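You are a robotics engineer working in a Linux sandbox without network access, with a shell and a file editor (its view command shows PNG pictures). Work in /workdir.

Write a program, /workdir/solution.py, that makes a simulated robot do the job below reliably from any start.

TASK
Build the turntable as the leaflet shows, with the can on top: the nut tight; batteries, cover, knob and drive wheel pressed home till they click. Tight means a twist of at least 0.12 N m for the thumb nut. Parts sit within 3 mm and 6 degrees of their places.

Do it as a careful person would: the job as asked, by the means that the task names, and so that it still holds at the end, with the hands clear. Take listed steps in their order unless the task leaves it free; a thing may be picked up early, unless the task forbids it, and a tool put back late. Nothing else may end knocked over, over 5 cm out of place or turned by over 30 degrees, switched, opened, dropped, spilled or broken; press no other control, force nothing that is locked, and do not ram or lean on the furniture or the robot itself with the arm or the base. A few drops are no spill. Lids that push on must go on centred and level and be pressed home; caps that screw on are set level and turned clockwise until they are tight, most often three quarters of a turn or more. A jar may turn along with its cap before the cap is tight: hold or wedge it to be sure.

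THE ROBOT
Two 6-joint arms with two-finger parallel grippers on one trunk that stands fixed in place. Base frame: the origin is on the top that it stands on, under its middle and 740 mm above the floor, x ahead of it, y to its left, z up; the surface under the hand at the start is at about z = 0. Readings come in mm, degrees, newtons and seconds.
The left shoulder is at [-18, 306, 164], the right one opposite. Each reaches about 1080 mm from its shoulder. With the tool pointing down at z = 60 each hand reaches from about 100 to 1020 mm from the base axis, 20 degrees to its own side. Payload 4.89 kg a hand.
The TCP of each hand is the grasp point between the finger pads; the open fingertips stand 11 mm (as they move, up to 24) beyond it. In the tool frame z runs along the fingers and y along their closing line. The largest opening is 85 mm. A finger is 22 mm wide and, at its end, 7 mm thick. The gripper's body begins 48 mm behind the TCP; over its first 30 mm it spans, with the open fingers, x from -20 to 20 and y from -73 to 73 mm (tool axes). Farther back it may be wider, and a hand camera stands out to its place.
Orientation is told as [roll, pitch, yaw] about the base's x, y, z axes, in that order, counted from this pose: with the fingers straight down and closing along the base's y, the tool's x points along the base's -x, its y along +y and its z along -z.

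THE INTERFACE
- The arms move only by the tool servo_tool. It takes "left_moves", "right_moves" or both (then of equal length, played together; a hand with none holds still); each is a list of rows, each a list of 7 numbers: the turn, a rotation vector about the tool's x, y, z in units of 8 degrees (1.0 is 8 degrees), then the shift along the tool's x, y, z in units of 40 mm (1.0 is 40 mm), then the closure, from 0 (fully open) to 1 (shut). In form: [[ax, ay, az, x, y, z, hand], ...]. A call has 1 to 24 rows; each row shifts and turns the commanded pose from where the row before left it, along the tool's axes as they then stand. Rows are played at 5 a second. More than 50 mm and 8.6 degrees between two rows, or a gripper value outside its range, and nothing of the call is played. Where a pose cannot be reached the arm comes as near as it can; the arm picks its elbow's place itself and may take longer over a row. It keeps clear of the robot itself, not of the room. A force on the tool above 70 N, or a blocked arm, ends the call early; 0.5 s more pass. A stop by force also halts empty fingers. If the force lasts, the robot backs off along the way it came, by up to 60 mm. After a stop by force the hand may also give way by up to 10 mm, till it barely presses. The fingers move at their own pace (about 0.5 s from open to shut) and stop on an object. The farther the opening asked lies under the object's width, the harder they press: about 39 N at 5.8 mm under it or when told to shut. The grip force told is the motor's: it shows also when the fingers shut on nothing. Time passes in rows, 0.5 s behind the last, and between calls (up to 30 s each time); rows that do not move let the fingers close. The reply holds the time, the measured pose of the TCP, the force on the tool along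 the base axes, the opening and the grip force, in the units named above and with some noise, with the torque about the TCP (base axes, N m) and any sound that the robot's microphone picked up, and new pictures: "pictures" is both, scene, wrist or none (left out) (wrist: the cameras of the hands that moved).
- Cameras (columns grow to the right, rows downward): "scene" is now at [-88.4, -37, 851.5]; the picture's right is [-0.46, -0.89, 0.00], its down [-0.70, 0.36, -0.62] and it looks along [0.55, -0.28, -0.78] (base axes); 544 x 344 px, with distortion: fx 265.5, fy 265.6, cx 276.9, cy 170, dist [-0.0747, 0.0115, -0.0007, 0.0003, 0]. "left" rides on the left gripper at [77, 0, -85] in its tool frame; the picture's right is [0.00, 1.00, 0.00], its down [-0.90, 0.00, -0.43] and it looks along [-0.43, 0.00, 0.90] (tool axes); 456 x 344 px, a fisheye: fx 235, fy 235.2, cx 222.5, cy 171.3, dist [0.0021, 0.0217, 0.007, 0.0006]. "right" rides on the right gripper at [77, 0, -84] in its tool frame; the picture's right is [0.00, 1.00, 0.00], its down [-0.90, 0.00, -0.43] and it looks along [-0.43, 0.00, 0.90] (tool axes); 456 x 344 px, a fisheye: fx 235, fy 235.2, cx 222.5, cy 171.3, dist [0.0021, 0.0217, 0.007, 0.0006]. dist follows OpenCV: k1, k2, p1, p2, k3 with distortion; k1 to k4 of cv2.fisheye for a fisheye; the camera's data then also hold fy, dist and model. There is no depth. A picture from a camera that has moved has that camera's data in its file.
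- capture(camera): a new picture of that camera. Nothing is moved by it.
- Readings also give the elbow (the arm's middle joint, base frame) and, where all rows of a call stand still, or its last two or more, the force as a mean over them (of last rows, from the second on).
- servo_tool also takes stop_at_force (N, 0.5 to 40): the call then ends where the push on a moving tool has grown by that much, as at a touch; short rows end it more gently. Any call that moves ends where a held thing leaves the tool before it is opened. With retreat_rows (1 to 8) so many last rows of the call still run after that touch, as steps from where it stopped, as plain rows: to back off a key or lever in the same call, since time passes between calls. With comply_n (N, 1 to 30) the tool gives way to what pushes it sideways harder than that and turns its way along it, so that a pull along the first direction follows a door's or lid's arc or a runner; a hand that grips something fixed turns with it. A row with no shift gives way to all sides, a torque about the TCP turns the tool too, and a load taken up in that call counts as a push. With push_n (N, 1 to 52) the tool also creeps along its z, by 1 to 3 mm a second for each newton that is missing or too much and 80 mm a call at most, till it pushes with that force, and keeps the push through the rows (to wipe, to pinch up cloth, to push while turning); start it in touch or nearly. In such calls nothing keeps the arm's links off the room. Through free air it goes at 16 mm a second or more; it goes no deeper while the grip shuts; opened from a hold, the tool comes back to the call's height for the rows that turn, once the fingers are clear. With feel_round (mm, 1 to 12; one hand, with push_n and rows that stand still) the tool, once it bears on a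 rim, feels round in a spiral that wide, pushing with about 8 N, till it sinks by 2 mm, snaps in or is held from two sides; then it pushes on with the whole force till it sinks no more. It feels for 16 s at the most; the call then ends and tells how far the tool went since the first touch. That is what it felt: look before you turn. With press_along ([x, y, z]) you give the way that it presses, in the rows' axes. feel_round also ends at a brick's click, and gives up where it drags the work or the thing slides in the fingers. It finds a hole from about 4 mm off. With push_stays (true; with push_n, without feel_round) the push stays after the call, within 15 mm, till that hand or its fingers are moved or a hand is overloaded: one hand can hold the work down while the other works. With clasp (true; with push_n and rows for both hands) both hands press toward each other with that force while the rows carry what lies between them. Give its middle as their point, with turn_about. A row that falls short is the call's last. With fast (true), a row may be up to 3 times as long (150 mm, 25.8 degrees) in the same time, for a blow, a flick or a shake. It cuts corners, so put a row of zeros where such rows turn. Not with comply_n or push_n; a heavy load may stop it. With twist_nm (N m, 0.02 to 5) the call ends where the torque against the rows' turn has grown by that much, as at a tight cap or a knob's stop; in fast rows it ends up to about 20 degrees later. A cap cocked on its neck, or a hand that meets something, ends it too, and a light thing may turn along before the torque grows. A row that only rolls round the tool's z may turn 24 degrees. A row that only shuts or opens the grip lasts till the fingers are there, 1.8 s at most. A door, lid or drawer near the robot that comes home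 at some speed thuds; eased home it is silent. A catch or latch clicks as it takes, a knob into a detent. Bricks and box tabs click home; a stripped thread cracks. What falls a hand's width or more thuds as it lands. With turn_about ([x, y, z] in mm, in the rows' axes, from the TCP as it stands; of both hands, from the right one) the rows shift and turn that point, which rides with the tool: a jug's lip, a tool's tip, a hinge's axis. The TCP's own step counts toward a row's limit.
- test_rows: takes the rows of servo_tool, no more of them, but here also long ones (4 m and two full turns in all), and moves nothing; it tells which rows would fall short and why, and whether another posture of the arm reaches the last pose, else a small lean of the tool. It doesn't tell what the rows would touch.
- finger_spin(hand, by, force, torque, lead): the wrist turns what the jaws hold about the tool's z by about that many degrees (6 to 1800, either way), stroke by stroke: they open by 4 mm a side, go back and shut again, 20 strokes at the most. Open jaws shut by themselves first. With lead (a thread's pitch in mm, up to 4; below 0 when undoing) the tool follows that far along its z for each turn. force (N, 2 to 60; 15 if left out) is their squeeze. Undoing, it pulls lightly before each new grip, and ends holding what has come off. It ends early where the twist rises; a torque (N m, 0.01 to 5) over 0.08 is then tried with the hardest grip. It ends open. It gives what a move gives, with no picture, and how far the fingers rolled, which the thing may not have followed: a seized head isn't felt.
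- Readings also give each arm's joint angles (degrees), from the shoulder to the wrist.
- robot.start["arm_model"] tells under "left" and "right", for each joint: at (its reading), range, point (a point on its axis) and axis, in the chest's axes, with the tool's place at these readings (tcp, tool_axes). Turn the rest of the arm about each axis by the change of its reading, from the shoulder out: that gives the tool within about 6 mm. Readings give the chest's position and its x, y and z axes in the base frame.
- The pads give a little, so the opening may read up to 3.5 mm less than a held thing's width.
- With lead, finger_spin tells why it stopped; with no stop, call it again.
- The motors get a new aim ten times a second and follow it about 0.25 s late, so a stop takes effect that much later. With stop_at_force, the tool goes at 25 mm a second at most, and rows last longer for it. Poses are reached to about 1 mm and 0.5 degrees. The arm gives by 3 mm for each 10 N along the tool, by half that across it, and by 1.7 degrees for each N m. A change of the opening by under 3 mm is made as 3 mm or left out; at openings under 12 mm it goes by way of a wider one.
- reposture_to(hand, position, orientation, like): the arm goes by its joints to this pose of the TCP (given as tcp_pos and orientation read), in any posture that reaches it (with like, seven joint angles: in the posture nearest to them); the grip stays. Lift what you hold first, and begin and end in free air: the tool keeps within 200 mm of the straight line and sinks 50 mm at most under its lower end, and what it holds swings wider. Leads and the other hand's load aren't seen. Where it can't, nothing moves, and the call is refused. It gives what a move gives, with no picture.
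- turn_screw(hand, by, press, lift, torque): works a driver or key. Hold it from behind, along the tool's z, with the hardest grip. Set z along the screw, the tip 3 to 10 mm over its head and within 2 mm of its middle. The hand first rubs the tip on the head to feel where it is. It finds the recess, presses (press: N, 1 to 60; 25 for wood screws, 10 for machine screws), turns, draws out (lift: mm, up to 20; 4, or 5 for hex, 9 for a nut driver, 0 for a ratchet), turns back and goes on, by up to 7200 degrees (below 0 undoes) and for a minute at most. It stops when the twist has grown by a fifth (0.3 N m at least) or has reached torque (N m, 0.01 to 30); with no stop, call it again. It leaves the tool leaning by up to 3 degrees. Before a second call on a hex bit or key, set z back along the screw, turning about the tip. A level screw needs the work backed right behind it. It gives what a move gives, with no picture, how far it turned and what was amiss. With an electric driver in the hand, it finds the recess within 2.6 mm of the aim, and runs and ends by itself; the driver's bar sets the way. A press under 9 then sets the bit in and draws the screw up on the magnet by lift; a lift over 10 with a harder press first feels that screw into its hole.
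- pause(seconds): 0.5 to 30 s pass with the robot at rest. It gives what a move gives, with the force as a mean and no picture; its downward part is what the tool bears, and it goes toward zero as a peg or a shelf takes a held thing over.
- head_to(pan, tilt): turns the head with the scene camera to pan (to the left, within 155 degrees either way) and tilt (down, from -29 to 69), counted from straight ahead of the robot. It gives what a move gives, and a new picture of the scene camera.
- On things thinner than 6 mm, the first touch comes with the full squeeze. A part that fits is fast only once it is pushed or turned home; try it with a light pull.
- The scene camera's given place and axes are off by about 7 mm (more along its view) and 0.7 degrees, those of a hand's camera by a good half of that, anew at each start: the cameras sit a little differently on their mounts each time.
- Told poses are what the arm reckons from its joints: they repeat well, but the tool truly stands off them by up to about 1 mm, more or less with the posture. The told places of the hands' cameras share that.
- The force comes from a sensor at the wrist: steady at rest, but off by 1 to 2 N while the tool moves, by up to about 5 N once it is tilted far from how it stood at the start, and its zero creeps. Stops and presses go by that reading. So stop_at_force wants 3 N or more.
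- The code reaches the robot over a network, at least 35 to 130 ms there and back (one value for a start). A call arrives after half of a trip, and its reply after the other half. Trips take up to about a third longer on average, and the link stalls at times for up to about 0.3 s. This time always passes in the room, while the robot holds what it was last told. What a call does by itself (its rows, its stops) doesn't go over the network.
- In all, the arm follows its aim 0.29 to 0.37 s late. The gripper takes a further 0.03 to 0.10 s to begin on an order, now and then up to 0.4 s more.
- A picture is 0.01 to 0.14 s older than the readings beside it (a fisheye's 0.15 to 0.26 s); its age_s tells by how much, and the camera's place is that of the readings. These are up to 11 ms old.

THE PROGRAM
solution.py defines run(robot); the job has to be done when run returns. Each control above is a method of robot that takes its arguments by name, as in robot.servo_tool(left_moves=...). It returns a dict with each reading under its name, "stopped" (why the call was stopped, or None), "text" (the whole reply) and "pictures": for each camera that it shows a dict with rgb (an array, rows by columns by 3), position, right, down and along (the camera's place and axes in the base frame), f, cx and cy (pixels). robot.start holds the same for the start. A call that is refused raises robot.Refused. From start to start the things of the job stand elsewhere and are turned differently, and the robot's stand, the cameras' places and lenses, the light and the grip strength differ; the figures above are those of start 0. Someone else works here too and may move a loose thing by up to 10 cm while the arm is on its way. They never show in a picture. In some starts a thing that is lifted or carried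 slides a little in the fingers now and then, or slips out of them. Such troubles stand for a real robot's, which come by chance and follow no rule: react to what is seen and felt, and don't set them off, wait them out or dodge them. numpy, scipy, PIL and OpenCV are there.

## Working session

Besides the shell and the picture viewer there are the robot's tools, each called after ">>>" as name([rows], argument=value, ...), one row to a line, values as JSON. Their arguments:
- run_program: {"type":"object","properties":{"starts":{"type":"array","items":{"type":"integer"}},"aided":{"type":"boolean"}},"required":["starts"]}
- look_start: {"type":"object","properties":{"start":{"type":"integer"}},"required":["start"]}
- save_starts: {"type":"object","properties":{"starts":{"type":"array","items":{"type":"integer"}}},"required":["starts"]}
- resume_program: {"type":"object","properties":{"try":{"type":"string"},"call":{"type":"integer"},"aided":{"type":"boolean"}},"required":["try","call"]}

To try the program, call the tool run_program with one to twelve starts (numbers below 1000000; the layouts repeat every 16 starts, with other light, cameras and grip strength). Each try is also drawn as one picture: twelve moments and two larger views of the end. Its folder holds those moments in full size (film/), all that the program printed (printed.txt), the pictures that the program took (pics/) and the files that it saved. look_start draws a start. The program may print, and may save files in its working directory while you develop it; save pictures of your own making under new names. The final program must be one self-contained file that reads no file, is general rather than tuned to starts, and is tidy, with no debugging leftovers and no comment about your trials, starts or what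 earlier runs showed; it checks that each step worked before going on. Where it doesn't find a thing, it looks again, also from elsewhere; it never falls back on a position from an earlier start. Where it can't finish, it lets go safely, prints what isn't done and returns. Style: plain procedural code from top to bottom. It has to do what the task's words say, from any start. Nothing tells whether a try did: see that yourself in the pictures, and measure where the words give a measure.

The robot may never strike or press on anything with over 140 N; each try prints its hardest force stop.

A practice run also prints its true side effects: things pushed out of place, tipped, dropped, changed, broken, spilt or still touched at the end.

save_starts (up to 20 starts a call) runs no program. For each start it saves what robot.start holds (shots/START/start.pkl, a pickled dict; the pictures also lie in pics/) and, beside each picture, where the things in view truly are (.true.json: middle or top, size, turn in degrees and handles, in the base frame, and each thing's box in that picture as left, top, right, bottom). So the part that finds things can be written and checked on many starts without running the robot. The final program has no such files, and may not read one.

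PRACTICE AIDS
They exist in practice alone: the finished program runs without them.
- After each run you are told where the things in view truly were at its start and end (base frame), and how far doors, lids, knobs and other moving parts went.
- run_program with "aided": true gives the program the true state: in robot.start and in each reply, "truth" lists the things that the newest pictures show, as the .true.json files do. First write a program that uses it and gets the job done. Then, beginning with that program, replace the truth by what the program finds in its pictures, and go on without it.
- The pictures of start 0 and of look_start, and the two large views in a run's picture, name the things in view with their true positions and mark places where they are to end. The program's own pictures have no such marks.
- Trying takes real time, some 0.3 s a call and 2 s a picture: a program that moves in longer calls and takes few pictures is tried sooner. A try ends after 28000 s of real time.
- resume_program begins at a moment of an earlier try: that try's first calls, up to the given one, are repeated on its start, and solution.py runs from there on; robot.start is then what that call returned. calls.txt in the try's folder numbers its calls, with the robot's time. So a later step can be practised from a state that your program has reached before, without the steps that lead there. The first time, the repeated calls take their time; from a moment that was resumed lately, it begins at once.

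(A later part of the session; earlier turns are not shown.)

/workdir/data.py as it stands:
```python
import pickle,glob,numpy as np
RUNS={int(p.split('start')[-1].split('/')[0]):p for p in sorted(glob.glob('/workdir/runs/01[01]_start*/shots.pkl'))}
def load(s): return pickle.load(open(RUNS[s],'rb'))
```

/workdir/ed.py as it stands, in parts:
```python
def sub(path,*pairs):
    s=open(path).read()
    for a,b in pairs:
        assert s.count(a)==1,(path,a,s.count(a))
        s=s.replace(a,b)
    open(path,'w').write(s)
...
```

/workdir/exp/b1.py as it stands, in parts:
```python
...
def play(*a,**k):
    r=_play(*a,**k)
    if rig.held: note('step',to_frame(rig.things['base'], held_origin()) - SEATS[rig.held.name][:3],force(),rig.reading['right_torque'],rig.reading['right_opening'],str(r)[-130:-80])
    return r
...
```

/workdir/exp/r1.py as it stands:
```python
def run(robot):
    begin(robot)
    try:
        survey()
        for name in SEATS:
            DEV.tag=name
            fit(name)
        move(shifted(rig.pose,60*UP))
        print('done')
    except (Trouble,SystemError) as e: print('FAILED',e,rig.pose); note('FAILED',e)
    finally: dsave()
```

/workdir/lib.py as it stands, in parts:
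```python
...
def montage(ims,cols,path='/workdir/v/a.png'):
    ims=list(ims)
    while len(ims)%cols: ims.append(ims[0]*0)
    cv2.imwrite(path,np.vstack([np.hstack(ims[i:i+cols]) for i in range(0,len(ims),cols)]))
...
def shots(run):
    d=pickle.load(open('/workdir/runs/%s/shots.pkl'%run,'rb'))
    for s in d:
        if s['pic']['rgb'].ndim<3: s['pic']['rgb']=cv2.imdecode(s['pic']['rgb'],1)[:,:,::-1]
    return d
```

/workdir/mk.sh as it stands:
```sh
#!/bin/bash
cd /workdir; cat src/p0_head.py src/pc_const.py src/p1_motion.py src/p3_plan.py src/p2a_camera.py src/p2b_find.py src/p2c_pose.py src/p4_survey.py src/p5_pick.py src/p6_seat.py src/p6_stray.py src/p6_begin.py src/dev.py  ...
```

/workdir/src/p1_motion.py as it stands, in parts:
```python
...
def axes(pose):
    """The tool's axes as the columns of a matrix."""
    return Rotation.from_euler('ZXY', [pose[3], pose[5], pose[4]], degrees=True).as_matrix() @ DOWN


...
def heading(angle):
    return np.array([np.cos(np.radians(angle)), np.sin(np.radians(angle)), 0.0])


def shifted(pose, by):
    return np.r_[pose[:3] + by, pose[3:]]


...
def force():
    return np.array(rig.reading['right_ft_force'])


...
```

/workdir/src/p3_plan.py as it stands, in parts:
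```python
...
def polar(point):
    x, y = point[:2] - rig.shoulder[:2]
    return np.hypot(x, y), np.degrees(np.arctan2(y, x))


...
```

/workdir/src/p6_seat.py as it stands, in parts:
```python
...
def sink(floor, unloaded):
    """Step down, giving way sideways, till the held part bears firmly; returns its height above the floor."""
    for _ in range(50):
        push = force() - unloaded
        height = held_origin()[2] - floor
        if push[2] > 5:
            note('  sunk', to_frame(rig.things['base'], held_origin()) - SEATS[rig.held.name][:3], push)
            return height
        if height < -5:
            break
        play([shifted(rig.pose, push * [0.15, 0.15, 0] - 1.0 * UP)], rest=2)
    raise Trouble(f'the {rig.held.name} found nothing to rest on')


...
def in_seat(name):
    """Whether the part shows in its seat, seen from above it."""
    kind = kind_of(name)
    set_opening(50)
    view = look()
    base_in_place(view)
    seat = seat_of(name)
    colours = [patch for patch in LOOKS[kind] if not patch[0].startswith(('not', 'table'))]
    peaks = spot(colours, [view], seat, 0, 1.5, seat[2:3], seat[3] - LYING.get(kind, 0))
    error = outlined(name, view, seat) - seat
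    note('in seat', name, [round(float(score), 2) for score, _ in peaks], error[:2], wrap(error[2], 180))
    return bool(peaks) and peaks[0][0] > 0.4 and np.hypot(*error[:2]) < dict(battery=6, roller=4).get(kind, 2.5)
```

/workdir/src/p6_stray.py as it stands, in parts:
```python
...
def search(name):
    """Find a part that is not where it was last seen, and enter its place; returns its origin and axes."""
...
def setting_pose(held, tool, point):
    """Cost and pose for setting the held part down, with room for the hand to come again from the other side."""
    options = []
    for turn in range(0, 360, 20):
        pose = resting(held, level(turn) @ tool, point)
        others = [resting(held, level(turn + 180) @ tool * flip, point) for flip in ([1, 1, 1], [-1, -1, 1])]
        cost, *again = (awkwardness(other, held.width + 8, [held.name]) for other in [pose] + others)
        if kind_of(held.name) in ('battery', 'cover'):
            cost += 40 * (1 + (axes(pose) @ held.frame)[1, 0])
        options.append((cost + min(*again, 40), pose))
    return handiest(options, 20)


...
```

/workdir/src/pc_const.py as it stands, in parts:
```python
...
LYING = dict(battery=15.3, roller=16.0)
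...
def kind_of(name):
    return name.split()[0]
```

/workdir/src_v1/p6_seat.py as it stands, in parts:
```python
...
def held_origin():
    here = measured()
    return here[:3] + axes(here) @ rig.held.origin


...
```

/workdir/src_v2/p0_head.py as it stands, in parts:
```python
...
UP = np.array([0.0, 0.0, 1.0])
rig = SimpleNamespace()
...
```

```bash
cd /workdir && python - <<'EOF'
from ed import *
sub('src/p6_seat.py',("""    for _ in range(50):
        push = force() - unloaded
        height = held_origin()[2] - floor
        if push[2] > 5:
""","""    stopped = None
    for _ in range(50):
        push = force() - unloaded
        height = held_origin()[2] - floor
        if stopped or push[2] > (5 if height > 2 else 2.5):
"""),("        play([shifted(rig.pose, push * [0.15, 0.15, 0] - 1.0 * UP)], rest=2)","        stopped = play([shifted(rig.pose, push * [0.15, 0.15, 0] - UP)], rest=2)"))
sub('src/p6_stray.py',("""            cost += 40 * (1 + (axes(pose) @ held.frame)[1, 0])
""","""            cost += 40 * (1 + frame[1, 0])
        elif kind_of(held.name) not in LYING:
            cost += 15 * (1 - frame[:, 2] @ heading(polar(point)[1]))
"""),("""        if kind_of(held.name) in ('battery', 'cover'):
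""","""        frame = axes(pose) @ held.frame
        if kind_of(held.name) in ('battery', 'cover'):
"""),("with room for the hand to come again from the other side.","turned so that the hand can well take it again."))
EOF
./mk.sh exp/d7.py; sed -i '/travel(unwound(np.array(\[330/,/note(.reach/d' exp/d7.py; sed -i 's/d-172/d-185/' exp/d7.py; head -12 exp/d7.py; ./mk.sh exp/d7.py
```

```text
def run(robot):
    begin(robot)
    try:
        survey()
        seat=seat_of('nut'); d,a=polar(seat)
        rig.opening=30
        p=unwound(backed(np.r_[seat[:2],52,a,25,0],22))
        travel(backed(p,80)); move(p,step=10); note(set_opening(0))
        for k in range(int((d-185)/5)):
            play([shifted(rig.pose,-5*heading(a))],step=3,rest=1)
            if k%4==0: note('drag',force())
            if np.linalg.norm(force())>25: break
```

>>> run_program(starts=[38,44])

```text
start 38: the program ran to its end; ended at 1067 s after 640 calls; force stops 0; side effects: none; picture: runs/031_start38/film.png
truly, at the start (base frame, mm): turntable base middle [283.0, -513.0, 40.0], turned -80.0 degrees; motor middle [63.0, -604.0, 21.0], turned -170.0 degrees; roller middle [262.0, -126.0, 16.0], turned -88.0 degrees; roller middle [264.0, -170.0, 16.0], turned -88.0 degrees; roller middle [265.0, -214.0, 16.0], turned -88.0 degrees; roller middle [266.0, -258.0, 16.0], turned -88.0 degrees; ball bearing middle [83.0, -708.0, 5.0], turned -156.0 degrees; platter middle [382.0, -212.0, 11.0], turned 177.0 degrees; plinth middle [322.0, -765.0, 20.0], turned 160.0 degrees; display can middle [354.0, -879.0, 64.0], turned -80.0 degrees; battery middle [199.0, -150.0, 15.0], turned -88.0 degrees; battery middle [201.0, -238.0, 15.0], turned -88.0 degrees; battery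 cover middle [244.0, -870.0, 8.0], turned -92.0 degrees; speed knob middle [124.0, -627.0, 9.0], turned -163.0 degrees; drive wheel middle [257.0, -701.0, 6.0], turned -179.0 degrees; thumb nut middle [199.0, -703.0, 6.0], turned -173.0 degrees
truly, at the end (base frame, mm): turntable base middle [297.0, -515.0, 40.0], turned -82.0 degrees; roller middle [282.0, -411.0, 41.0], turned 99.0 degrees; roller middle [296.0, -510.0, 41.0], turned 98.0 degrees; roller middle [338.0, -453.0, 41.0], turned -172.0 degrees; roller middle [240.0, -467.0, 41.0], turned -172.0 degrees; platter middle [290.0, -460.0, 60.0], turned 170.0 degrees; plinth middle [290.0, -460.0, 77.0], turned 153.0 degrees; display can middle [289.0, -460.0, 154.0], turned -42.0 degrees; battery middle [359.0, -595.0, 21.0], turned -82.0 degrees; battery middle [334.0, -598.0, 21.0], turned -82.0 degrees; battery cover middle [347.0, -597.0, 38.0], turned -82.0 degrees; speed knob middle [262.0, -608.0, 43.0], turned -155.0 degrees; drive wheel middle [353.0, -512.0, 52.0], turned -125.0 degrees; trivet leaflet middle [592.0, 269.0, 133.0], turned -93.0 degrees; turntable leaflet middle [518.0, -587.0, 133.0], turned -94.0 degrees; trivet base middle [305.0, 301.0, 9.0], turned -93.0 degrees
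done

start 44: the program ran to its end; ended at 1060 s after 650 calls; force stops 0; side effects: none; picture: runs/031_start44/film.png
truly, at the start (base frame, mm): turntable base middle [327.0, -493.0, 40.0], turned -98.0 degrees; motor middle [178.0, -679.0, 21.0], turned 152.0 degrees; roller middle [255.0, -138.0, 16.0], turned -99.0 degrees; roller middle [248.0, -181.0, 16.0], turned -99.0 degrees; roller middle [242.0, -225.0, 16.0], turned -99.0 degrees; roller middle [235.0, -268.0, 16.0], turned -99.0 degrees; ball bearing middle [110.0, -780.0, 5.0], turned -156.0 degrees; platter middle [416.0, -236.0, 11.0], turned -173.0 degrees; plinth middle [390.0, -741.0, 20.0], turned 154.0 degrees; display can middle [392.0, -850.0, 64.0], turned -104.0 degrees; battery middle [188.0, -149.0, 15.0], turned -99.0 degrees; battery middle [175.0, -236.0, 15.0], turned -99.0 degrees; battery cover middle [268.0, -877.0, 8.0], turned -91.0 degrees; speed knob middle [278.0, -680.0, 9.0], turned -161.0 degrees; drive wheel middle [114.0, -723.0, 6.0], turned 152.0 degrees; thumb nut middle [330.0, -676.0, 6.0], turned -178.0 degrees
truly, at the end (base frame, mm): turntable base middle [297.0, -490.0, 40.0], turned -86.0 degrees; roller middle [296.0, -486.0, 41.0], turned 94.0 degrees; roller middle [290.0, -386.0, 41.0], turned 94.0 degrees; roller middle [344.0, -432.0, 41.0], turned -176.0 degrees; roller middle [244.0, -439.0, 41.0], turned -176.0 degrees; platter middle [293.0, -436.0, 60.0], turned 176.0 degrees; plinth middle [294.0, -436.0, 77.0], turned -143.0 degrees; display can middle [293.0, -436.0, 154.0], turned -85.0 degrees; battery middle [353.0, -575.0, 21.0], turned -86.0 degrees; battery middle [328.0, -576.0, 21.0], turned -85.0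 degrees; battery cover middle [341.0, -575.0, 38.0], turned -86.0 degrees; speed knob middle [255.0, -581.0, 43.0], turned -98.0 degrees; trivet leaflet middle [558.0, 303.0, 133.0], turned -89.0 degrees; trivet base middle [269.0, 311.0, 9.0], turned -89.0 degrees; parts board middle [211.0, -197.0, 5.0], turned -99.0 degrees; turntable leaflet middle [620.0, -546.0, 133.0], turned -89.0 degrees
done
```

```bash
cd /workdir && ls -la v | head -40; cat > summ.py <<'EOF'
import sys,glob,re
for f in sorted(sum((glob.glob('runs/%s*/log.txt'%a) for a in sys.argv[1:]),[])):
    out=[];n=0;name=''
    for l in open(f):
        l=re.sub(r'\s+',' ',l).strip(); k,t=l.split(' ',1)
        if t.startswith('grip ') and not t[5].isdigit(): name=re.match(r'grip (\D+( \d )?)',t).group(1).strip(); n=0
        if t.startswith('sunk'): n+=1
        if t.startswith('slide') and abs(float(t.split()[1]))>2.8: out.append(k+name+' '+t)
        if t.startswith('base ') and float(t.split()[1])<0.65: out.append(k+t)
        if t.startswith('calibrate') and float(t.split()[1])<0.65: out.append(k+t)
        if t.startswith('pressed'):
            h=float(re.search(r' (-?\d+\.\d) \[',t).group(1))
            if abs(h)>0.9 or (t.endswith('False') and name in('battery','knob','cover','wheel')): out.append(k+t)
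        if t.startswith('in seat'):
            m=re.search(r'\[(.*?)\] \[(.*?)\] (\S+)',t); sc=float((m.group(1) or '0').split(',')[0]); e=[float(x) for x in m.group(2).split()]
            if sc<0.6 or (e[0]**2+e[1]**2)**.5>dict(battery=4,roller=2.8).get(name,1.6): out.append(k+t[:60])
            if n>3: out.append('%s%s %d sinks'%(k,name,n))
        if t.startswith(('TROUBLE','NOT HOME','FAILED','blocked','drawn','GAVE')) or (t.startswith('STOPPED') and 'twist' not in t and 'left the tool' not in t): out.append(k+t[:100])
    print(f.split('/')[1],' | '.join(out))
EOF
python summ.py 028 031
```

```text
total 12652
drwxr-xr-x  2 agent agent    4096 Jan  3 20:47 .
drwxr-xr-x 12 agent agent    4096 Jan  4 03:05 ..
-rw-r--r--  1 agent agent  360868 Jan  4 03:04 a.png
-rw-r--r--  1 agent agent  694328 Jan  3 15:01 b.png
-rw-r--r--  1 agent agent 3748432 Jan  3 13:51 m_left.png
-rw-r--r--  1 agent agent 3485276 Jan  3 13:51 m_right.png
-rw-r--r--  1 agent agent 4645772 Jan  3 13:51 m_scene.png
028_start17 [29]TROUBLE the motor slipped out [ 328.7 -675.5 62.1 -60.3 0.1 -0.1] | [51]TROUBLE the roller 2 is not where it was [ 198.2 -188.6 57.9 97.5 0. 0. ] | [66]TROUBLE the roller 3 does not go into its seat [ 361.4 -425.4 74.4 5.5 5.1 0. ]
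028_start18 [55]in seat bearing [0.58] [0. 0.] 0.0 | [57]TROUBLE the platter slipped out [ 428.8 -245. 53.4 10.9 -0.1 0.3] | [101]TROUBLE the platter was not found [ 357.6 -620.6 181.1 79.8 -0. 0. ] | [145]FAILED the platter was not found
028_start19 [52]TROUBLE the bearing has been moved [ 191.9 -710. 93.6 -90. -0. 0. ]
028_start22 [11]calibrate 0.02 [ 292.4 -528.2 -80.5] | [23]drawn 214.45735241962532 [-6.6 -1.8 1. ]
031_start38 [12]base 0.12 [-44.5 35.2 -18.1] | [19]drawn 189.74011418746855 [-3.6 3.9 0.4] | [20]base 0.02 [ 2.5 -88.6 0.9] | [28]in seat battery 2 [0.82] [ 0. -6.2] 0.45000000000000284 | [28]NOT HOME battery 2
031_start44 [12]base 0.02 [ -0.5 -9.2 -25.9] | [19]drawn 188.1858733794157 [-3.4 0.8 0.2] | [20]base 0.04 [-24. -52.3 -33.7] | [35]cover slide 3.25 | [56]roller 4 sinks | [64]in seat bearing [0.5] [0. 0.3] 0.0
```

```bash
cd /workdir && sed -i 's/dict(battery=6, roller=4)/dict(battery=10, roller=4)/' src/p6_seat.py; for r in runs/00[1-4]*; do echo $r $(ls $r/pics | grep -c right.png); done; python - <<'EOF'
import cv2,glob,numpy as np
fs=sorted(glob.glob('runs/00[12]*/pics/*right.png'))[:30]
ims=[]
for f in fs:
    im=cv2.imread(f); cv2.putText(im,f[5:8]+' '+f.split('/')[-1][:3],(60,40),0,1.2,(0,0,255),3); ims.append(cv2.resize(im,None,fx=.4,fy=.4))
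while len(ims)%6: ims.append(ims[0]*0)
cv2.imwrite('v/a.png',np.vstack([np.hstack(ims[i:i+6]) for i in range(0,len(ims),6)]))
EOF
```

```text
runs/002_start1 0
runs/003_start0 0
runs/004_start0 0ls: cannot access 'runs/003_start0/pics': No such file or directory
ls: cannot access 'runs/004_start0/pics': No such file or directory
Traceback (most recent call last):
  File "<stdin>", line 7, in <module>
ValueError: need at least one array to concatenate
```

View /workdir/v/a.png

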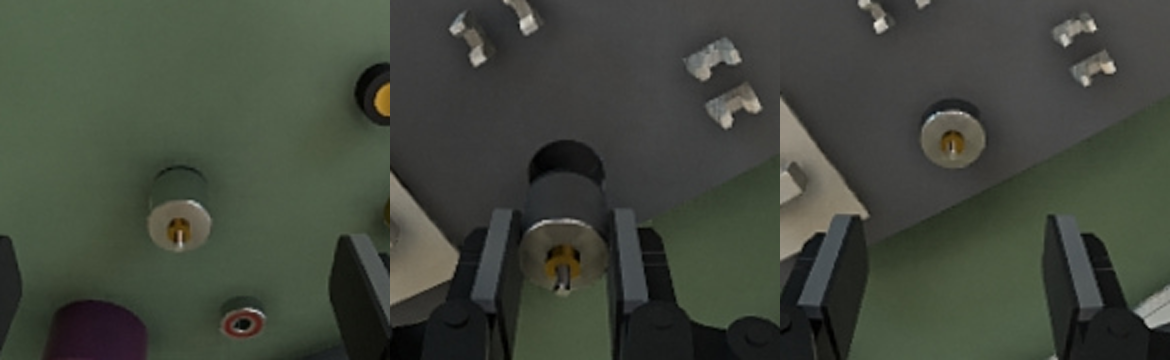

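```bash
cd /workdir && ls runs/002_start1 runs/003_start0 runs/004_start0 | head -40; python - <<'EOF'
from lib import *
for r in ('003_start0','004_start0','005_start0'):
    d=shots(r); print(r,[(i,s.get('tag')) for i,s in enumerate(d)])
EOF
```

```text
runs/002_start1:
pics

runs/003_start0:
calls.txt
film.png
printed.txt
shots.pkl
solution.py

runs/004_start0:
calls.txt
film.png
printed.txt
shots.pkl
solution.pyTraceback (most recent call last):
  File "<stdin>", line 3, in <module>
  File "/workdir/lib.py", line 31, in shots
    if s['pic']['rgb'].ndim<3: s['pic']['rgb']=cv2.imdecode(s['pic']['rgb'],1)[:,:,::-1]
       ~^^^^^^^
TypeError: string indices must be integers, not 'str'
```

```bash
cd /workdir && python - <<'EOF'
import pickle
for r in ('003_start0','004_start0','005_start0'):
    d=pickle.load(open('runs/%s/shots.pkl'%r,'rb')); print(r,list(d)[:40] if isinstance(d,dict) else [s.get('tag') for s in d])
    if isinstance(d,dict): v=list(d.values())[0]; print(type(v), list(v)[:12] if isinstance(v,dict) else [type(x) for x in v])
EOF
```

```text
003_start0 ['a', 'l0', 'l1', 'l2', 'l3', 'l4', 'l5', 'l6', 'b0', 'b1', 'b2', 'b3', 'p0', 't0', 't1']
<class 'dict'> ['pic', 'tcp', 'ori', 'truth']
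004_start0 ['l0', 'l1', 'l2', 'l3', 'l4', 'l5', 'b0', 'b1', 'b2', 'b3', 'b4', 'b5', 'b6', 'b7', 'b8', 'b9', 'b10', 'b11', 'b12', 'b13', 'b14', 'b15']
<class 'dict'> ['pic', 'tcp', 'ori', 'truth']
005_start0 ['b0', 'b1', 'b2', 'b3', 'b4', 'b5', 'b6', 'b7', 'b8', 'b9', 'b10', 'b11', 'b12', 'b13', 'b14', 'b15', 'b16', 'b17', 'b18', 'b19']
<class 'dict'> ['pic', 'tcp', 'ori', 'truth']
```

```bash
cd /workdir && python - <<'EOF'
from lib import *
d=pickle.load(open('runs/004_start0/shots.pkl','rb'))
montage([cv2.resize(np.ascontiguousarray(d['l%d'%i]['pic']['rgb'][::-1,::-1,::-1]),None,fx=1.1,fy=1.1,interpolation=cv2.INTER_CUBIC) for i in range(6)],3)
EOF
```

```text
(no output)
```

View /workdir/v/a.png

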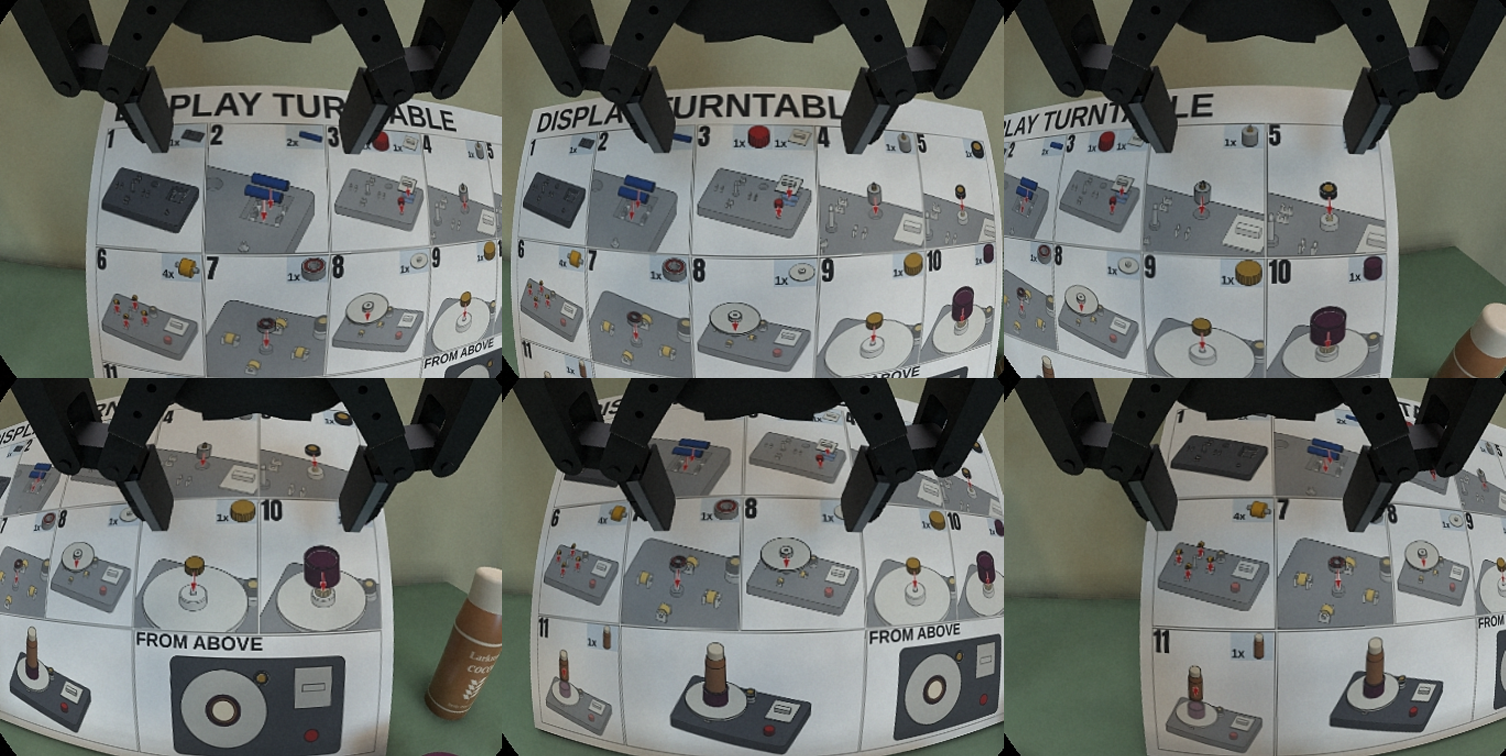

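```bash
cd /workdir && python - <<'EOF'
from lib import *
d=pickle.load(open('runs/004_start0/shots.pkl','rb'))
a=np.ascontiguousarray(d['l0']['pic']['rgb'][::-1,::-1,::-1])[110:230,180:300]
e=shots('031_start44')
i=[k for k,s in enumerate(e) if s['tag']=='battery 1'][-1]; j=[k for k,s in enumerate(e) if s['tag']=='battery 2'][-1]
ims=[a]+[np.ascontiguousarray(e[k]['pic']['rgb'][90:240,150:300,::-1]) for k in (i,j)]
montage([cv2.resize(x,(500,500),interpolation=cv2.INTER_CUBIC) for x in ims],3)
EOF
```

```text
(no output)
```

View /workdir/v/a.png

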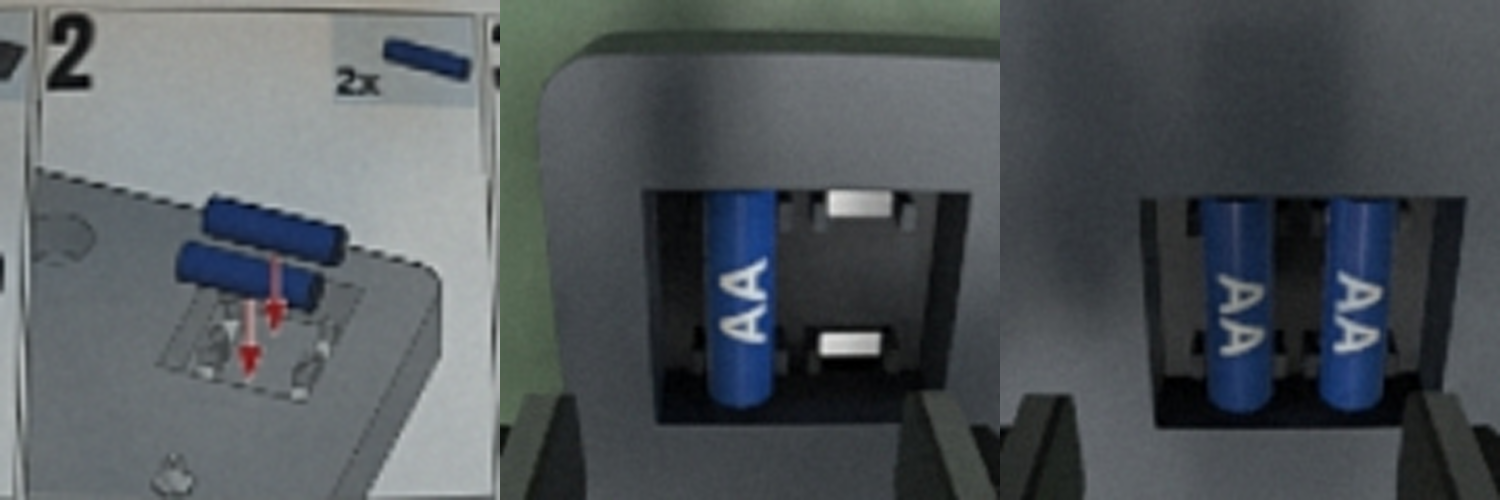

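```bash
cd /workdir && ./mk.sh exp/r1.py; rm -rf src_v3; cp -r src src_v3
```

```text
(no output)
```

>>> run_program(starts=[23,24,25,26,27,29,30,31])

```text
start 23: the program ran to its end; ended at 1092 s after 693 calls; force stops 0; side effects: none; picture: runs/032_start23/film.png
truly, at the start (base frame, mm): turntable base middle [309.0, -487.0, 40.0], turned -105.0 degrees; motor middle [252.0, -698.0, 21.0], turned -172.0 degrees; roller middle [218.0, -136.0, 16.0], turned -77.0 degrees; roller middle [229.0, -179.0, 16.0], turned -77.0 degrees; roller middle [239.0, -222.0, 16.0], turned -77.0 degrees; roller middle [249.0, -265.0, 16.0], turned -77.0 degrees; ball bearing middle [166.0, -791.0, 5.0], turned 168.0 degrees; platter middle [377.0, -193.0, 11.0], turned 178.0 degrees; plinth middle [372.0, -737.0, 20.0], turned -164.0 degrees; display can middle [459.0, -790.0, 64.0], turned -129.0 degrees; battery middle [161.0, -172.0, 15.0], turned -77.0 degrees; battery middle [181.0, -258.0, 15.0], turned -77.0 degrees; battery cover middle [323.0, -869.0, 8.0], turned -108.0 degrees; speed knob middle [340.0, -676.0, 9.0], turned -179.0 degrees; drive wheel middle [181.0, -735.0, 6.0], turned -155.0 degrees; thumb nut middle [201.0, -688.0, 6.0], turned 169.0 degrees
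truly, at the end (base frame, mm): turntable base middle [308.0, -485.0, 40.0], turned -105.0 degrees; motor middle [361.0, -504.0, 35.0], turned 174.0 degrees; roller middle [309.0, -480.0, 41.0], turned 75.0 degrees; roller middle [334.0, -383.0, 41.0], turned 75.0 degrees; roller middle [370.0, -444.0, 41.0], turned -14.0 degrees; roller middle [273.0, -418.0, 41.0], turned -14.0 degrees; platter middle [322.0, -431.0, 60.0], turned 133.0 degrees; plinth middle [321.0, -432.0, 77.0], turned -114.0 degrees; display can middle [321.0, -432.0, 154.0], turned -98.0 degrees; battery middle [335.0, -582.0, 21.0], turned -105.0 degrees; battery middle [311.0, -576.0, 21.0], turned -104.0 degrees; battery cover middle [323.0, -579.0, 38.0], turned -105.0 degrees; speed knob middle [240.0, -558.0, 43.0], turned -133.0 degrees; drive wheel middle [361.0, -504.0, 52.0], turned -110.0 degrees; trivet leaflet middle [566.0, 315.0, 133.0], turned -89.0 degrees; trivet base middle [277.0, 324.0, 9.0], turned -89.0 degrees
Trouble: the nut does not go into its seat.
done

start 24: the program ran to its end; ended at 989 s after 591 calls; force stops 0; side effects: none; picture: runs/032_start24/film.png
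truly, at the start (base frame, mm): turntable base middle [364.0, -474.0, 40.0], turned -99.0 degrees; motor middle [179.0, -626.0, 21.0], turned -179.0 degrees; roller middle [281.0, -135.0, 16.0], turned -105.0 degrees; roller middle [269.0, -178.0, 16.0], turned -105.0 degrees; roller middle [257.0, -220.0, 16.0], turned -105.0 degrees; roller middle [246.0, -262.0, 16.0], turned -105.0 degrees; ball bearing middle [129.0, -668.0, 5.0], turned 167.0 degrees; platter middle [466.0, -184.0, 11.0], turned 160.0 degrees; plinth middle [419.0, -683.0, 20.0], turned 162.0 degrees; display can middle [524.0, -785.0, 64.0], turned -123.0 degrees; battery middle [213.0, -139.0, 15.0], turned -105.0 degrees; battery middle [190.0, -224.0, 15.0], turned -105.0 degrees; battery cover middle [399.0, -840.0, 8.0], turned -68.0 degrees; speed knob middle [336.0, -759.0, 9.0], turned -170.0 degrees; drive wheel middle [215.0, -764.0, 6.0], turned -155.0 degrees; thumb nut middle [301.0, -680.0, 6.0], turned 158.0 degrees
truly, at the end (base frame, mm): turntable base middle [363.0, -473.0, 40.0], turned -99.0 degrees; motor middle [418.0, -487.0, 35.0], turned -112.0 degrees; roller middle [380.0, -369.0, 41.0], turned 81.0 degrees; roller middle [364.0, -468.0, 41.0], turned 81.0 degrees; roller middle [323.0, -411.0, 41.0], turned 171.0 degrees; roller middle [421.0, -426.0, 41.0], turned 171.0 degrees; ball bearing middle [372.0, -419.0, 44.0], turned -128.0 degrees; platter middle [372.0, -419.0, 60.0], turned 121.0 degrees; plinth middle [372.0, -418.0, 77.0], turned -162.0 degrees; display can middle [372.0, -418.0, 154.0], turned -89.0 degrees; battery middle [400.0, -568.0, 21.0], turned -98.0 degrees; battery middle [375.0, -564.0, 21.0], turned -99.0 degrees; battery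 cover middle [387.0, -566.0, 38.0], turned -99.0 degrees; speed knob middle [302.0, -552.0, 43.0], turned -150.0 degrees; drive wheel middle [418.0, -487.0, 52.0], turned -89.0 degrees; thumb nut middle [372.0, -419.0, 78.0], turned -142.0 degrees
Trouble: the can is not where it was.
done

start 25: the program ran to its end; ended at 979 s after 606 calls; force stops 0; side effects: none; picture: runs/032_start25/film.png
truly, at the start (base frame, mm): turntable base middle [329.0, -482.0, 40.0], turned -106.0 degrees; motor middle [150.0, -647.0, 21.0], turned -160.0 degrees; roller middle [261.0, -146.0, 16.0], turned -99.0 degrees; roller middle [255.0, -190.0, 16.0], turned -99.0 degrees; roller middle [248.0, -233.0, 16.0], turned -99.0 degrees; roller middle [241.0, -277.0, 16.0], turned -99.0 degrees; ball bearing middle [209.0, -736.0, 5.0], turned 150.0 degrees; platter middle [381.0, -153.0, 11.0], turned -175.0 degrees; plinth middle [407.0, -697.0, 20.0], turned 171.0 degrees; display can middle [457.0, -769.0, 64.0], turned -83.0 degrees; battery middle [195.0, -158.0, 15.0], turned -99.0 degrees; battery middle [181.0, -245.0, 15.0], turned -99.0 degrees; battery cover middle [323.0, -859.0, 8.0], turned -88.0 degrees; speed knob middle [260.0, -753.0, 9.0], turned 179.0 degrees; drive wheel middle [332.0, -790.0, 6.0], turned 161.0 degrees; thumb nut middle [241.0, -682.0, 6.0], turned -176.0 degrees
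truly, at the end (base frame, mm): turntable base middle [328.0, -482.0, 40.0], turned -105.0 degrees; roller middle [329.0, -477.0, 41.0], turned 75.0 degrees; roller middle [355.0, -380.0, 41.0], turned 75.0 degrees; roller middle [391.0, -441.0, 41.0], turned 165.0 degrees; roller middle [293.0, -416.0, 41.0], turned 164.0 degrees; platter middle [342.0, -429.0, 60.0], turned 140.0 degrees; plinth middle [342.0, -429.0, 77.0], turned -113.0 degrees; display can middle [342.0, -429.0, 154.0], turned -53.0 degrees; battery cover middle [342.0, -576.0, 38.0], turned -105.0 degrees; speed knob middle [258.0, -554.0, 43.0], turned 178.0 degrees; drive wheel middle [381.0, -501.0, 52.0], turned -154.0 degrees; trivet leaflet middle [560.0, 332.0, 133.0], turned -87.0 degrees; trivet base middle [271.0, 333.0, 9.0], turned -87.0 degrees; turntable leaflet middle [634.0, -509.0, 133.0], turned -88.0 degrees; trivet frame middle [328.0, 80.0, 6.0], turned -87.0 degrees; parts board middle [215.0, -206.0, 5.0], turned -99.0 degrees
Trouble: the battery 2 has slid in the fingers.
done

start 26: the program ran to its end; ended at 976 s after 598 calls; force stops 1, the hardest at 70 N; side effects: none; picture: runs/032_start26/film.png
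truly, at the start (base frame, mm): turntable base middle [292.0, -494.0, 40.0], turned -79.0 degrees; motor middle [144.0, -649.0, 21.0], turned 153.0 degrees; roller middle [222.0, -166.0, 16.0], turned -110.0 degrees; roller middle [207.0, -208.0, 16.0], turned -110.0 degrees; roller middle [192.0, -249.0, 16.0], turned -110.0 degrees; roller middle [177.0, -290.0, 16.0], turned -110.0 degrees; ball bearing middle [192.0, -688.0, 5.0], turned 160.0 degrees; platter middle [535.0, -282.0, 11.0], turned -178.0 degrees; plinth middle [399.0, -723.0, 20.0], turned -146.0 degrees; display can middle [441.0, -839.0, 64.0], turned -119.0 degrees; battery middle [155.0, -165.0, 15.0], turned -110.0 degrees; battery middle [124.0, -248.0, 15.0], turned -110.0 degrees; battery cover middle [343.0, -841.0, 8.0], turned -88.0 degrees; speed knob middle [244.0, -748.0, 9.0], turned -180.0 degrees; drive wheel middle [239.0, -677.0, 6.0], turned 179.0 degrees; thumb nut middle [304.0, -696.0, 6.0], turned 174.0 degrees
truly, at the end (base frame, mm): turntable base middle [301.0, -495.0, 40.0], turned -81.0 degrees; roller middle [301.0, -491.0, 41.0], turned 99.0 degrees; platter middle [293.0, -441.0, 60.0], turned 102.0 degrees; plinth middle [294.0, -441.0, 77.0], turned -167.0 degrees; display can middle [293.0, -441.0, 154.0], turned -95.0 degrees; battery cover middle [352.0, -577.0, 38.0], turned -81.0 degrees; speed knob middle [267.0, -590.0, 43.0], turned -171.0 degrees; trivet leaflet middle [567.0, 316.0, 133.0], turned -89.0 degrees; trivet base middle [278.0, 326.0, 9.0], turned -89.0 degrees; trivet frame middle [328.0, 72.0, 6.0], turned -89.0 degrees; parts board middle [168.0, -217.0, 5.0], turned -110.0 degrees; turntable leaflet middle [602.0, -620.0, 133.0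], turned -94.0 degrees; long beige tile middle [202.0, 119.0, 4.0], turned -87.0 degrees; long grey tile middle [362.0, 512.0, 4.0], turned -84.0 degrees
done

start 27: the program ran to its end; ended at 923 s after 561 calls; force stops 0; side effects: none; picture: runs/032_start27/film.png
truly, at the start (base frame, mm): turntable base middle [325.0, -467.0, 40.0], turned -93.0 degrees; motor middle [177.0, -645.0, 21.0], turned 171.0 degrees; roller middle [274.0, -111.0, 16.0], turned -81.0 degrees; roller middle [282.0, -155.0, 16.0], turned -81.0 degrees; roller middle [289.0, -198.0, 16.0], turned -81.0 degrees; roller middle [296.0, -241.0, 16.0], turned -81.0 degrees; ball bearing middle [165.0, -693.0, 5.0], turned 157.0 degrees; platter middle [459.0, -174.0, 11.0], turned 146.0 degrees; plinth middle [400.0, -689.0, 20.0], turned -146.0 degrees; display can middle [460.0, -772.0, 64.0], turned -111.0 degrees; battery middle [215.0, -143.0, 15.0], turned -81.0 degrees; battery middle [229.0, -230.0, 15.0], turned -81.0 degrees; battery cover middle [341.0, -806.0, 8.0], turned -97.0 degrees; speed knob middle [243.0, -688.0, 9.0], turned -158.0 degrees; drive wheel middle [269.0, -785.0, 6.0], turned 157.0 degrees; thumb nut middle [325.0, -649.0, 6.0], turned -157.0 degrees
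truly, at the end (base frame, mm): turntable base middle [324.0, -466.0, 40.0], turned -92.0 degrees; roller middle [324.0, -461.0, 41.0], turned 88.0 degrees; roller middle [376.0, -414.0, 41.0], turned 178.0 degrees; roller middle [328.0, -361.0, 41.0], turned 88.0 degrees; roller middle [277.0, -409.0, 41.0], turned 179.0 degrees; platter middle [326.0, -411.0, 60.0], turned 99.0 degrees; plinth middle [326.0, -412.0, 77.0], turned -82.0 degrees; display can middle [325.0, -412.0, 154.0], turned -83.0 degrees; battery middle [371.0, -556.0, 21.0], turned -92.0 degrees; battery middle [346.0, -555.0, 21.0], turned -92.0 degrees; battery cover middle [358.0, -556.0, 38.0], turned -92.0 degrees; speed knob middle [273.0, -552.0, 43.0], turned -144.0 degrees; drive wheel middle [380.0, -474.0, 52.0], turned -160.0 degrees; thumb nut middle [326.0, -411.0, 78.0], turned -109.0 degrees; trivet leaflet middle [562.0, 334.0, 133.0], turned -88.0 degrees; trivet base middle [273.0, 337.0, 9.0], turned -88.0 degrees
done

start 29: the program ran to its end; ended at 1212 s after 727 calls; force stops 0; side effects: none; picture: runs/032_start29/film.png
truly, at the start (base frame, mm): turntable base middle [356.0, -498.0, 40.0], turned -97.0 degrees; motor middle [164.0, -655.0, 21.0], turned 180.0 degrees; roller middle [267.0, -171.0, 16.0], turned -111.0 degrees; roller middle [251.0, -212.0, 16.0], turned -111.0 degrees; roller middle [236.0, -253.0, 16.0], turned -111.0 degrees; roller middle [220.0, -294.0, 16.0], turned -111.0 degrees; ball bearing middle [162.0, -747.0, 5.0], turned -141.0 degrees; platter middle [386.0, -251.0, 11.0], turned 180.0 degrees; plinth middle [424.0, -716.0, 20.0], turned -169.0 degrees; display can middle [440.0, -822.0, 64.0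], turned -92.0 degrees; battery middle [199.0, -169.0, 15.0], turned -111.0 degrees; battery middle [168.0, -251.0, 15.0], turned -111.0 degrees; battery cover middle [318.0, -854.0, 8.0], turned -76.0 degrees; speed knob middle [285.0, -771.0, 9.0], turned 165.0 degrees; drive wheel middle [231.0, -693.0, 6.0], turned -164.0 degrees; thumb nut middle [295.0, -686.0, 6.0], turned 167.0 degrees
truly, at the end (base frame, mm): turntable base middle [416.0, -499.0, 40.0], turned -97.0 degrees; roller middle [416.0, -495.0, 41.0], turned 82.0 degrees; roller middle [429.0, -395.0, 41.0], turned 82.0 degrees; roller middle [374.0, -439.0, 41.0], turned 173.0 degrees; roller middle [473.0, -451.0, 41.0], turned 173.0 degrees; platter middle [423.0, -445.0, 60.0], turned 157.0 degrees; plinth middle [423.0, -445.0, 77.0], turned -146.0 degrees; display can middle [422.0, -446.0, 154.0], turned -54.0 degrees; battery middle [455.0, -593.0, 21.0], turned -97.0 degrees; battery middle [430.0, -590.0, 21.0], turned -97.0 degrees; battery cover middle [442.0, -591.0, 38.0], turned -97.0 degrees; speed knob middle [357.0, -580.0, 43.0], turned -171.0 degrees; drive wheel middle [471.0, -512.0, 52.0], turned -156.0 degrees; thumb nut middle [423.0, -445.0, 78.0], turned -135.0 degrees; turntable leaflet middle [642.0, -458.0, 133.0], turned -88.0 degrees; trivet leaflet middle [596.0, 302.0, 133.0], turned -90.0 degrees
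Trouble: the battery 1 has slid in the fingers.
Trouble: the battery 2 has slid in the fingers.
done

start 30: the program ran to its end; ended at 1052 s after 682 calls; force stops 0; side effects: none; picture: runs/032_start30/film.png
truly, at the start (base frame, mm): turntable base middle [437.0, -453.0, 40.0], turned -98.0 degrees; motor middle [159.0, -528.0, 21.0], turned 166.0 degrees; roller middle [187.0, -180.0, 16.0], turned -54.0 degrees; roller middle [213.0, -216.0, 16.0], turned -54.0 degrees; roller middle [239.0, -251.0, 16.0], turned -54.0 degrees; roller middle [265.0, -287.0, 16.0], turned -54.0 degrees; ball bearing middle [350.0, -643.0, 5.0], turned -171.0 degrees; platter middle [474.0, -164.0, 11.0], turned 159.0 degrees; plinth middle [414.0, -685.0, 20.0], turned 171.0 degrees; display can middle [534.0, -751.0, 64.0], turned -114.0 degrees; battery middle [149.0, -236.0, 15.0], turned -54.0 degrees; battery middle [200.0, -307.0, 15.0], turned -54.0 degrees; battery cover middle [449.0, -821.0, 8.0], turned -72.0 degrees; speed knob middle [256.0, -704.0, 9.0], turned 165.0 degrees; drive wheel middle [303.0, -700.0, 6.0], turned -175.0 degrees; thumb nut middle [273.0, -617.0, 6.0], turned -142.0 degrees
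truly, at the end (base frame, mm): turntable base middle [436.0, -453.0, 40.0], turned -97.0 degrees; motor middle [490.0, -465.0, 35.0], turned 6.0 degrees; roller middle [437.0, -447.0, 41.0], turned -97.0 degrees; roller middle [448.0, -349.0, 41.0], turned -97.0 degrees; roller middle [392.0, -392.0, 41.0], turned -6.0 degrees; roller middle [492.0, -404.0, 41.0], turned -7.0 degrees; ball bearing middle [442.0, -398.0, 44.0], turned -132.0 degrees; platter middle [443.0, -398.0, 60.0], turned 122.0 degrees; plinth middle [442.0, -398.0, 77.0], turned -152.0 degrees; display can middle [442.0, -398.0, 154.0], turned -90.0 degrees; battery middle [450.0, -543.0, 21.0], turned -97.0 degrees; battery middle [475.0, -546.0, 21.0], turned -97.0 degrees; battery cover middle [462.0, -545.0, 38.0], turned -97.0 degrees; speed knob middle [377.0, -534.0, 43.0], turned 143.0 degrees; drive wheel middle [490.0, -465.0, 52.0], turned -122.0 degrees; thumb nut middle [442.0, -398.0, 78.0], turned -69.0 degrees
Trouble: the battery 1 slipped out.
done

start 31: the program ran to its end; ended at 1033 s after 646 calls; force stops 0; side effects: none; picture: runs/032_start31/film.png
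truly, at the start (base frame, mm): turntable base middle [319.0, -536.0, 40.0], turned -110.0 degrees; motor middle [94.0, -705.0, 21.0], turned -167.0 degrees; roller middle [233.0, -175.0, 16.0], turned -92.0 degrees; roller middle [231.0, -219.0, 16.0], turned -92.0 degrees; roller middle [230.0, -263.0, 16.0], turned -92.0 degrees; roller middle [228.0, -307.0, 16.0], turned -92.0 degrees; ball bearing middle [35.0, -754.0, 5.0], turned 146.0 degrees; platter middle [433.0, -286.0, 11.0], turned -177.0 degrees; plinth middle [366.0, -751.0, 20.0], turned 169.0 degrees; display can middle [378.0, -874.0, 64.0], turned -87.0 degrees; battery middle [168.0, -194.0, 15.0], turned -92.0 degrees; battery middle [165.0, -282.0, 15.0], turned -92.0 degrees; battery cover middle [251.0, -897.0, 8.0], turned -119.0 degrees; speed knob middle [92.0, -649.0, 9.0], turned 174.0 degrees; drive wheel middle [41.0, -658.0, 6.0], turned -171.0 degrees; thumb nut middle [176.0, -729.0, 6.0], turned 141.0 degrees
truly, at the end (base frame, mm): turntable base middle [318.0, -535.0, 40.0], turned -110.0 degrees; roller middle [320.0, -531.0, 41.0], turned 70.0 degrees; roller middle [355.0, -436.0, 41.0], turned 70.0 degrees; roller middle [290.0, -467.0, 41.0], turned 160.0 degrees; roller middle [385.0, -501.0, 41.0], turned 161.0 degrees; platter middle [337.0, -484.0, 60.0], turned 148.0 degrees; plinth middle [336.0, -484.0, 77.0], turned -124.0 degrees; display can middle [336.0, -484.0, 154.0], turned -46.0 degrees; battery middle [336.0, -635.0, 21.0], turned -109.0 degrees; battery middle [312.0, -627.0, 21.0], turned -111.0 degrees; battery cover middle [324.0, -631.0, 38.0], turned -110.0 degrees; speed knob middle [243.0, -602.0, 43.0], turned -146.0 degrees; drive wheel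 middle [370.0, -560.0, 52.0], turned -116.0 degrees; turntable leaflet middle [556.0, -629.0, 133.0], turned -99.0 degrees; trivet base middle [330.0, 275.0, 9.0], turned -97.0 degrees; trivet leaflet middle [615.0, 227.0, 133.0], turned -97.0 degrees
Trouble: the plinth slipped out.
done
```

```bash
cd /workdir; python summ.py 032
```

```text
032_start23 [58]platter slide -3.25 | [62]TROUBLE the nut does not go into its seat [ 325.9 -432.7 110.5 -30.2 -0. -0.6]
032_start24 [55]in seat bearing [0.56] [-0.2 0. ] 0.0 | [68]TROUBLE the can is not where it was [ 517.9 -784.1 209.8 -60. -0. 0. ]
032_start25 [18]battery slide -7.0 | [18]TROUBLE the battery 2 has slid in the fingers [ 330.5 -570.2 76.6 74.3 10. -0. ]
032_start26 [12]drawn 221.83618575361385 [-8.3 2.9 -0.6] | [17]in seat battery 1 [0.85] [-0.1 -4. ] 0.15000000000000568 | [20]STOPPED stopped in row 3 (right hand): the force on the tool passed its limit at 70 N (the readings 
032_start27 [34]base 0.56 [-1.1 2.4 -1.8]
032_start29 [11]calibrate 0.03 [ 360.9 -493.1 -98.1] | [25]battery slide -5.5 | [25]TROUBLE the battery 1 has slid in the fingers [ 455.9 -594.8 75.9 82.5 0. -0. ] | [40]battery slide -5.0 | [40]TROUBLE the battery 2 has slid in the fingers [ 431.1 -588.7 77.1 82.4 10. 0. ] | [80]roller 4 sinks
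032_start30 [13]TROUBLE the battery 1 slipped out [ 305.2 -402.1 70.7 -80.5 0.2 -5.7] | [25]in seat battery 1 [0.93] [-0.1 -4.2] -1.3500000000000085 | [29]in seat battery 2 [0.85] [ 0.7 -4.3] 0.45000000000000284 | [32]base 0.44 [-2.7 11.7 1.6] | [34]base 0.4 [ 9.6 20.9 0.2] | [36]base 0.47 [ 1.6 11.9 0.9] | [37]base 0.62 [-2.2 3.9 1.3] | [44]base 0.44 [ 4.9 -4.5 3.7] | [46]base 0.44 [ 8.7 -2.7 1.7] | [48]base 0.4 [ 6.1 -5. 1.4] | [49]pressed motor -1.3 [-1.4 -1.5 12.2] False | [53]pressed wheel -1.1 [-2.8 1.6 27. ] True | [81]pressed nut -1.4 [-1.6 1.2 6.4] False
032_start31 [65]TROUBLE the plinth slipped out [ 419.5 -661.5 79.5 -50.3 -0. -0.2]
```

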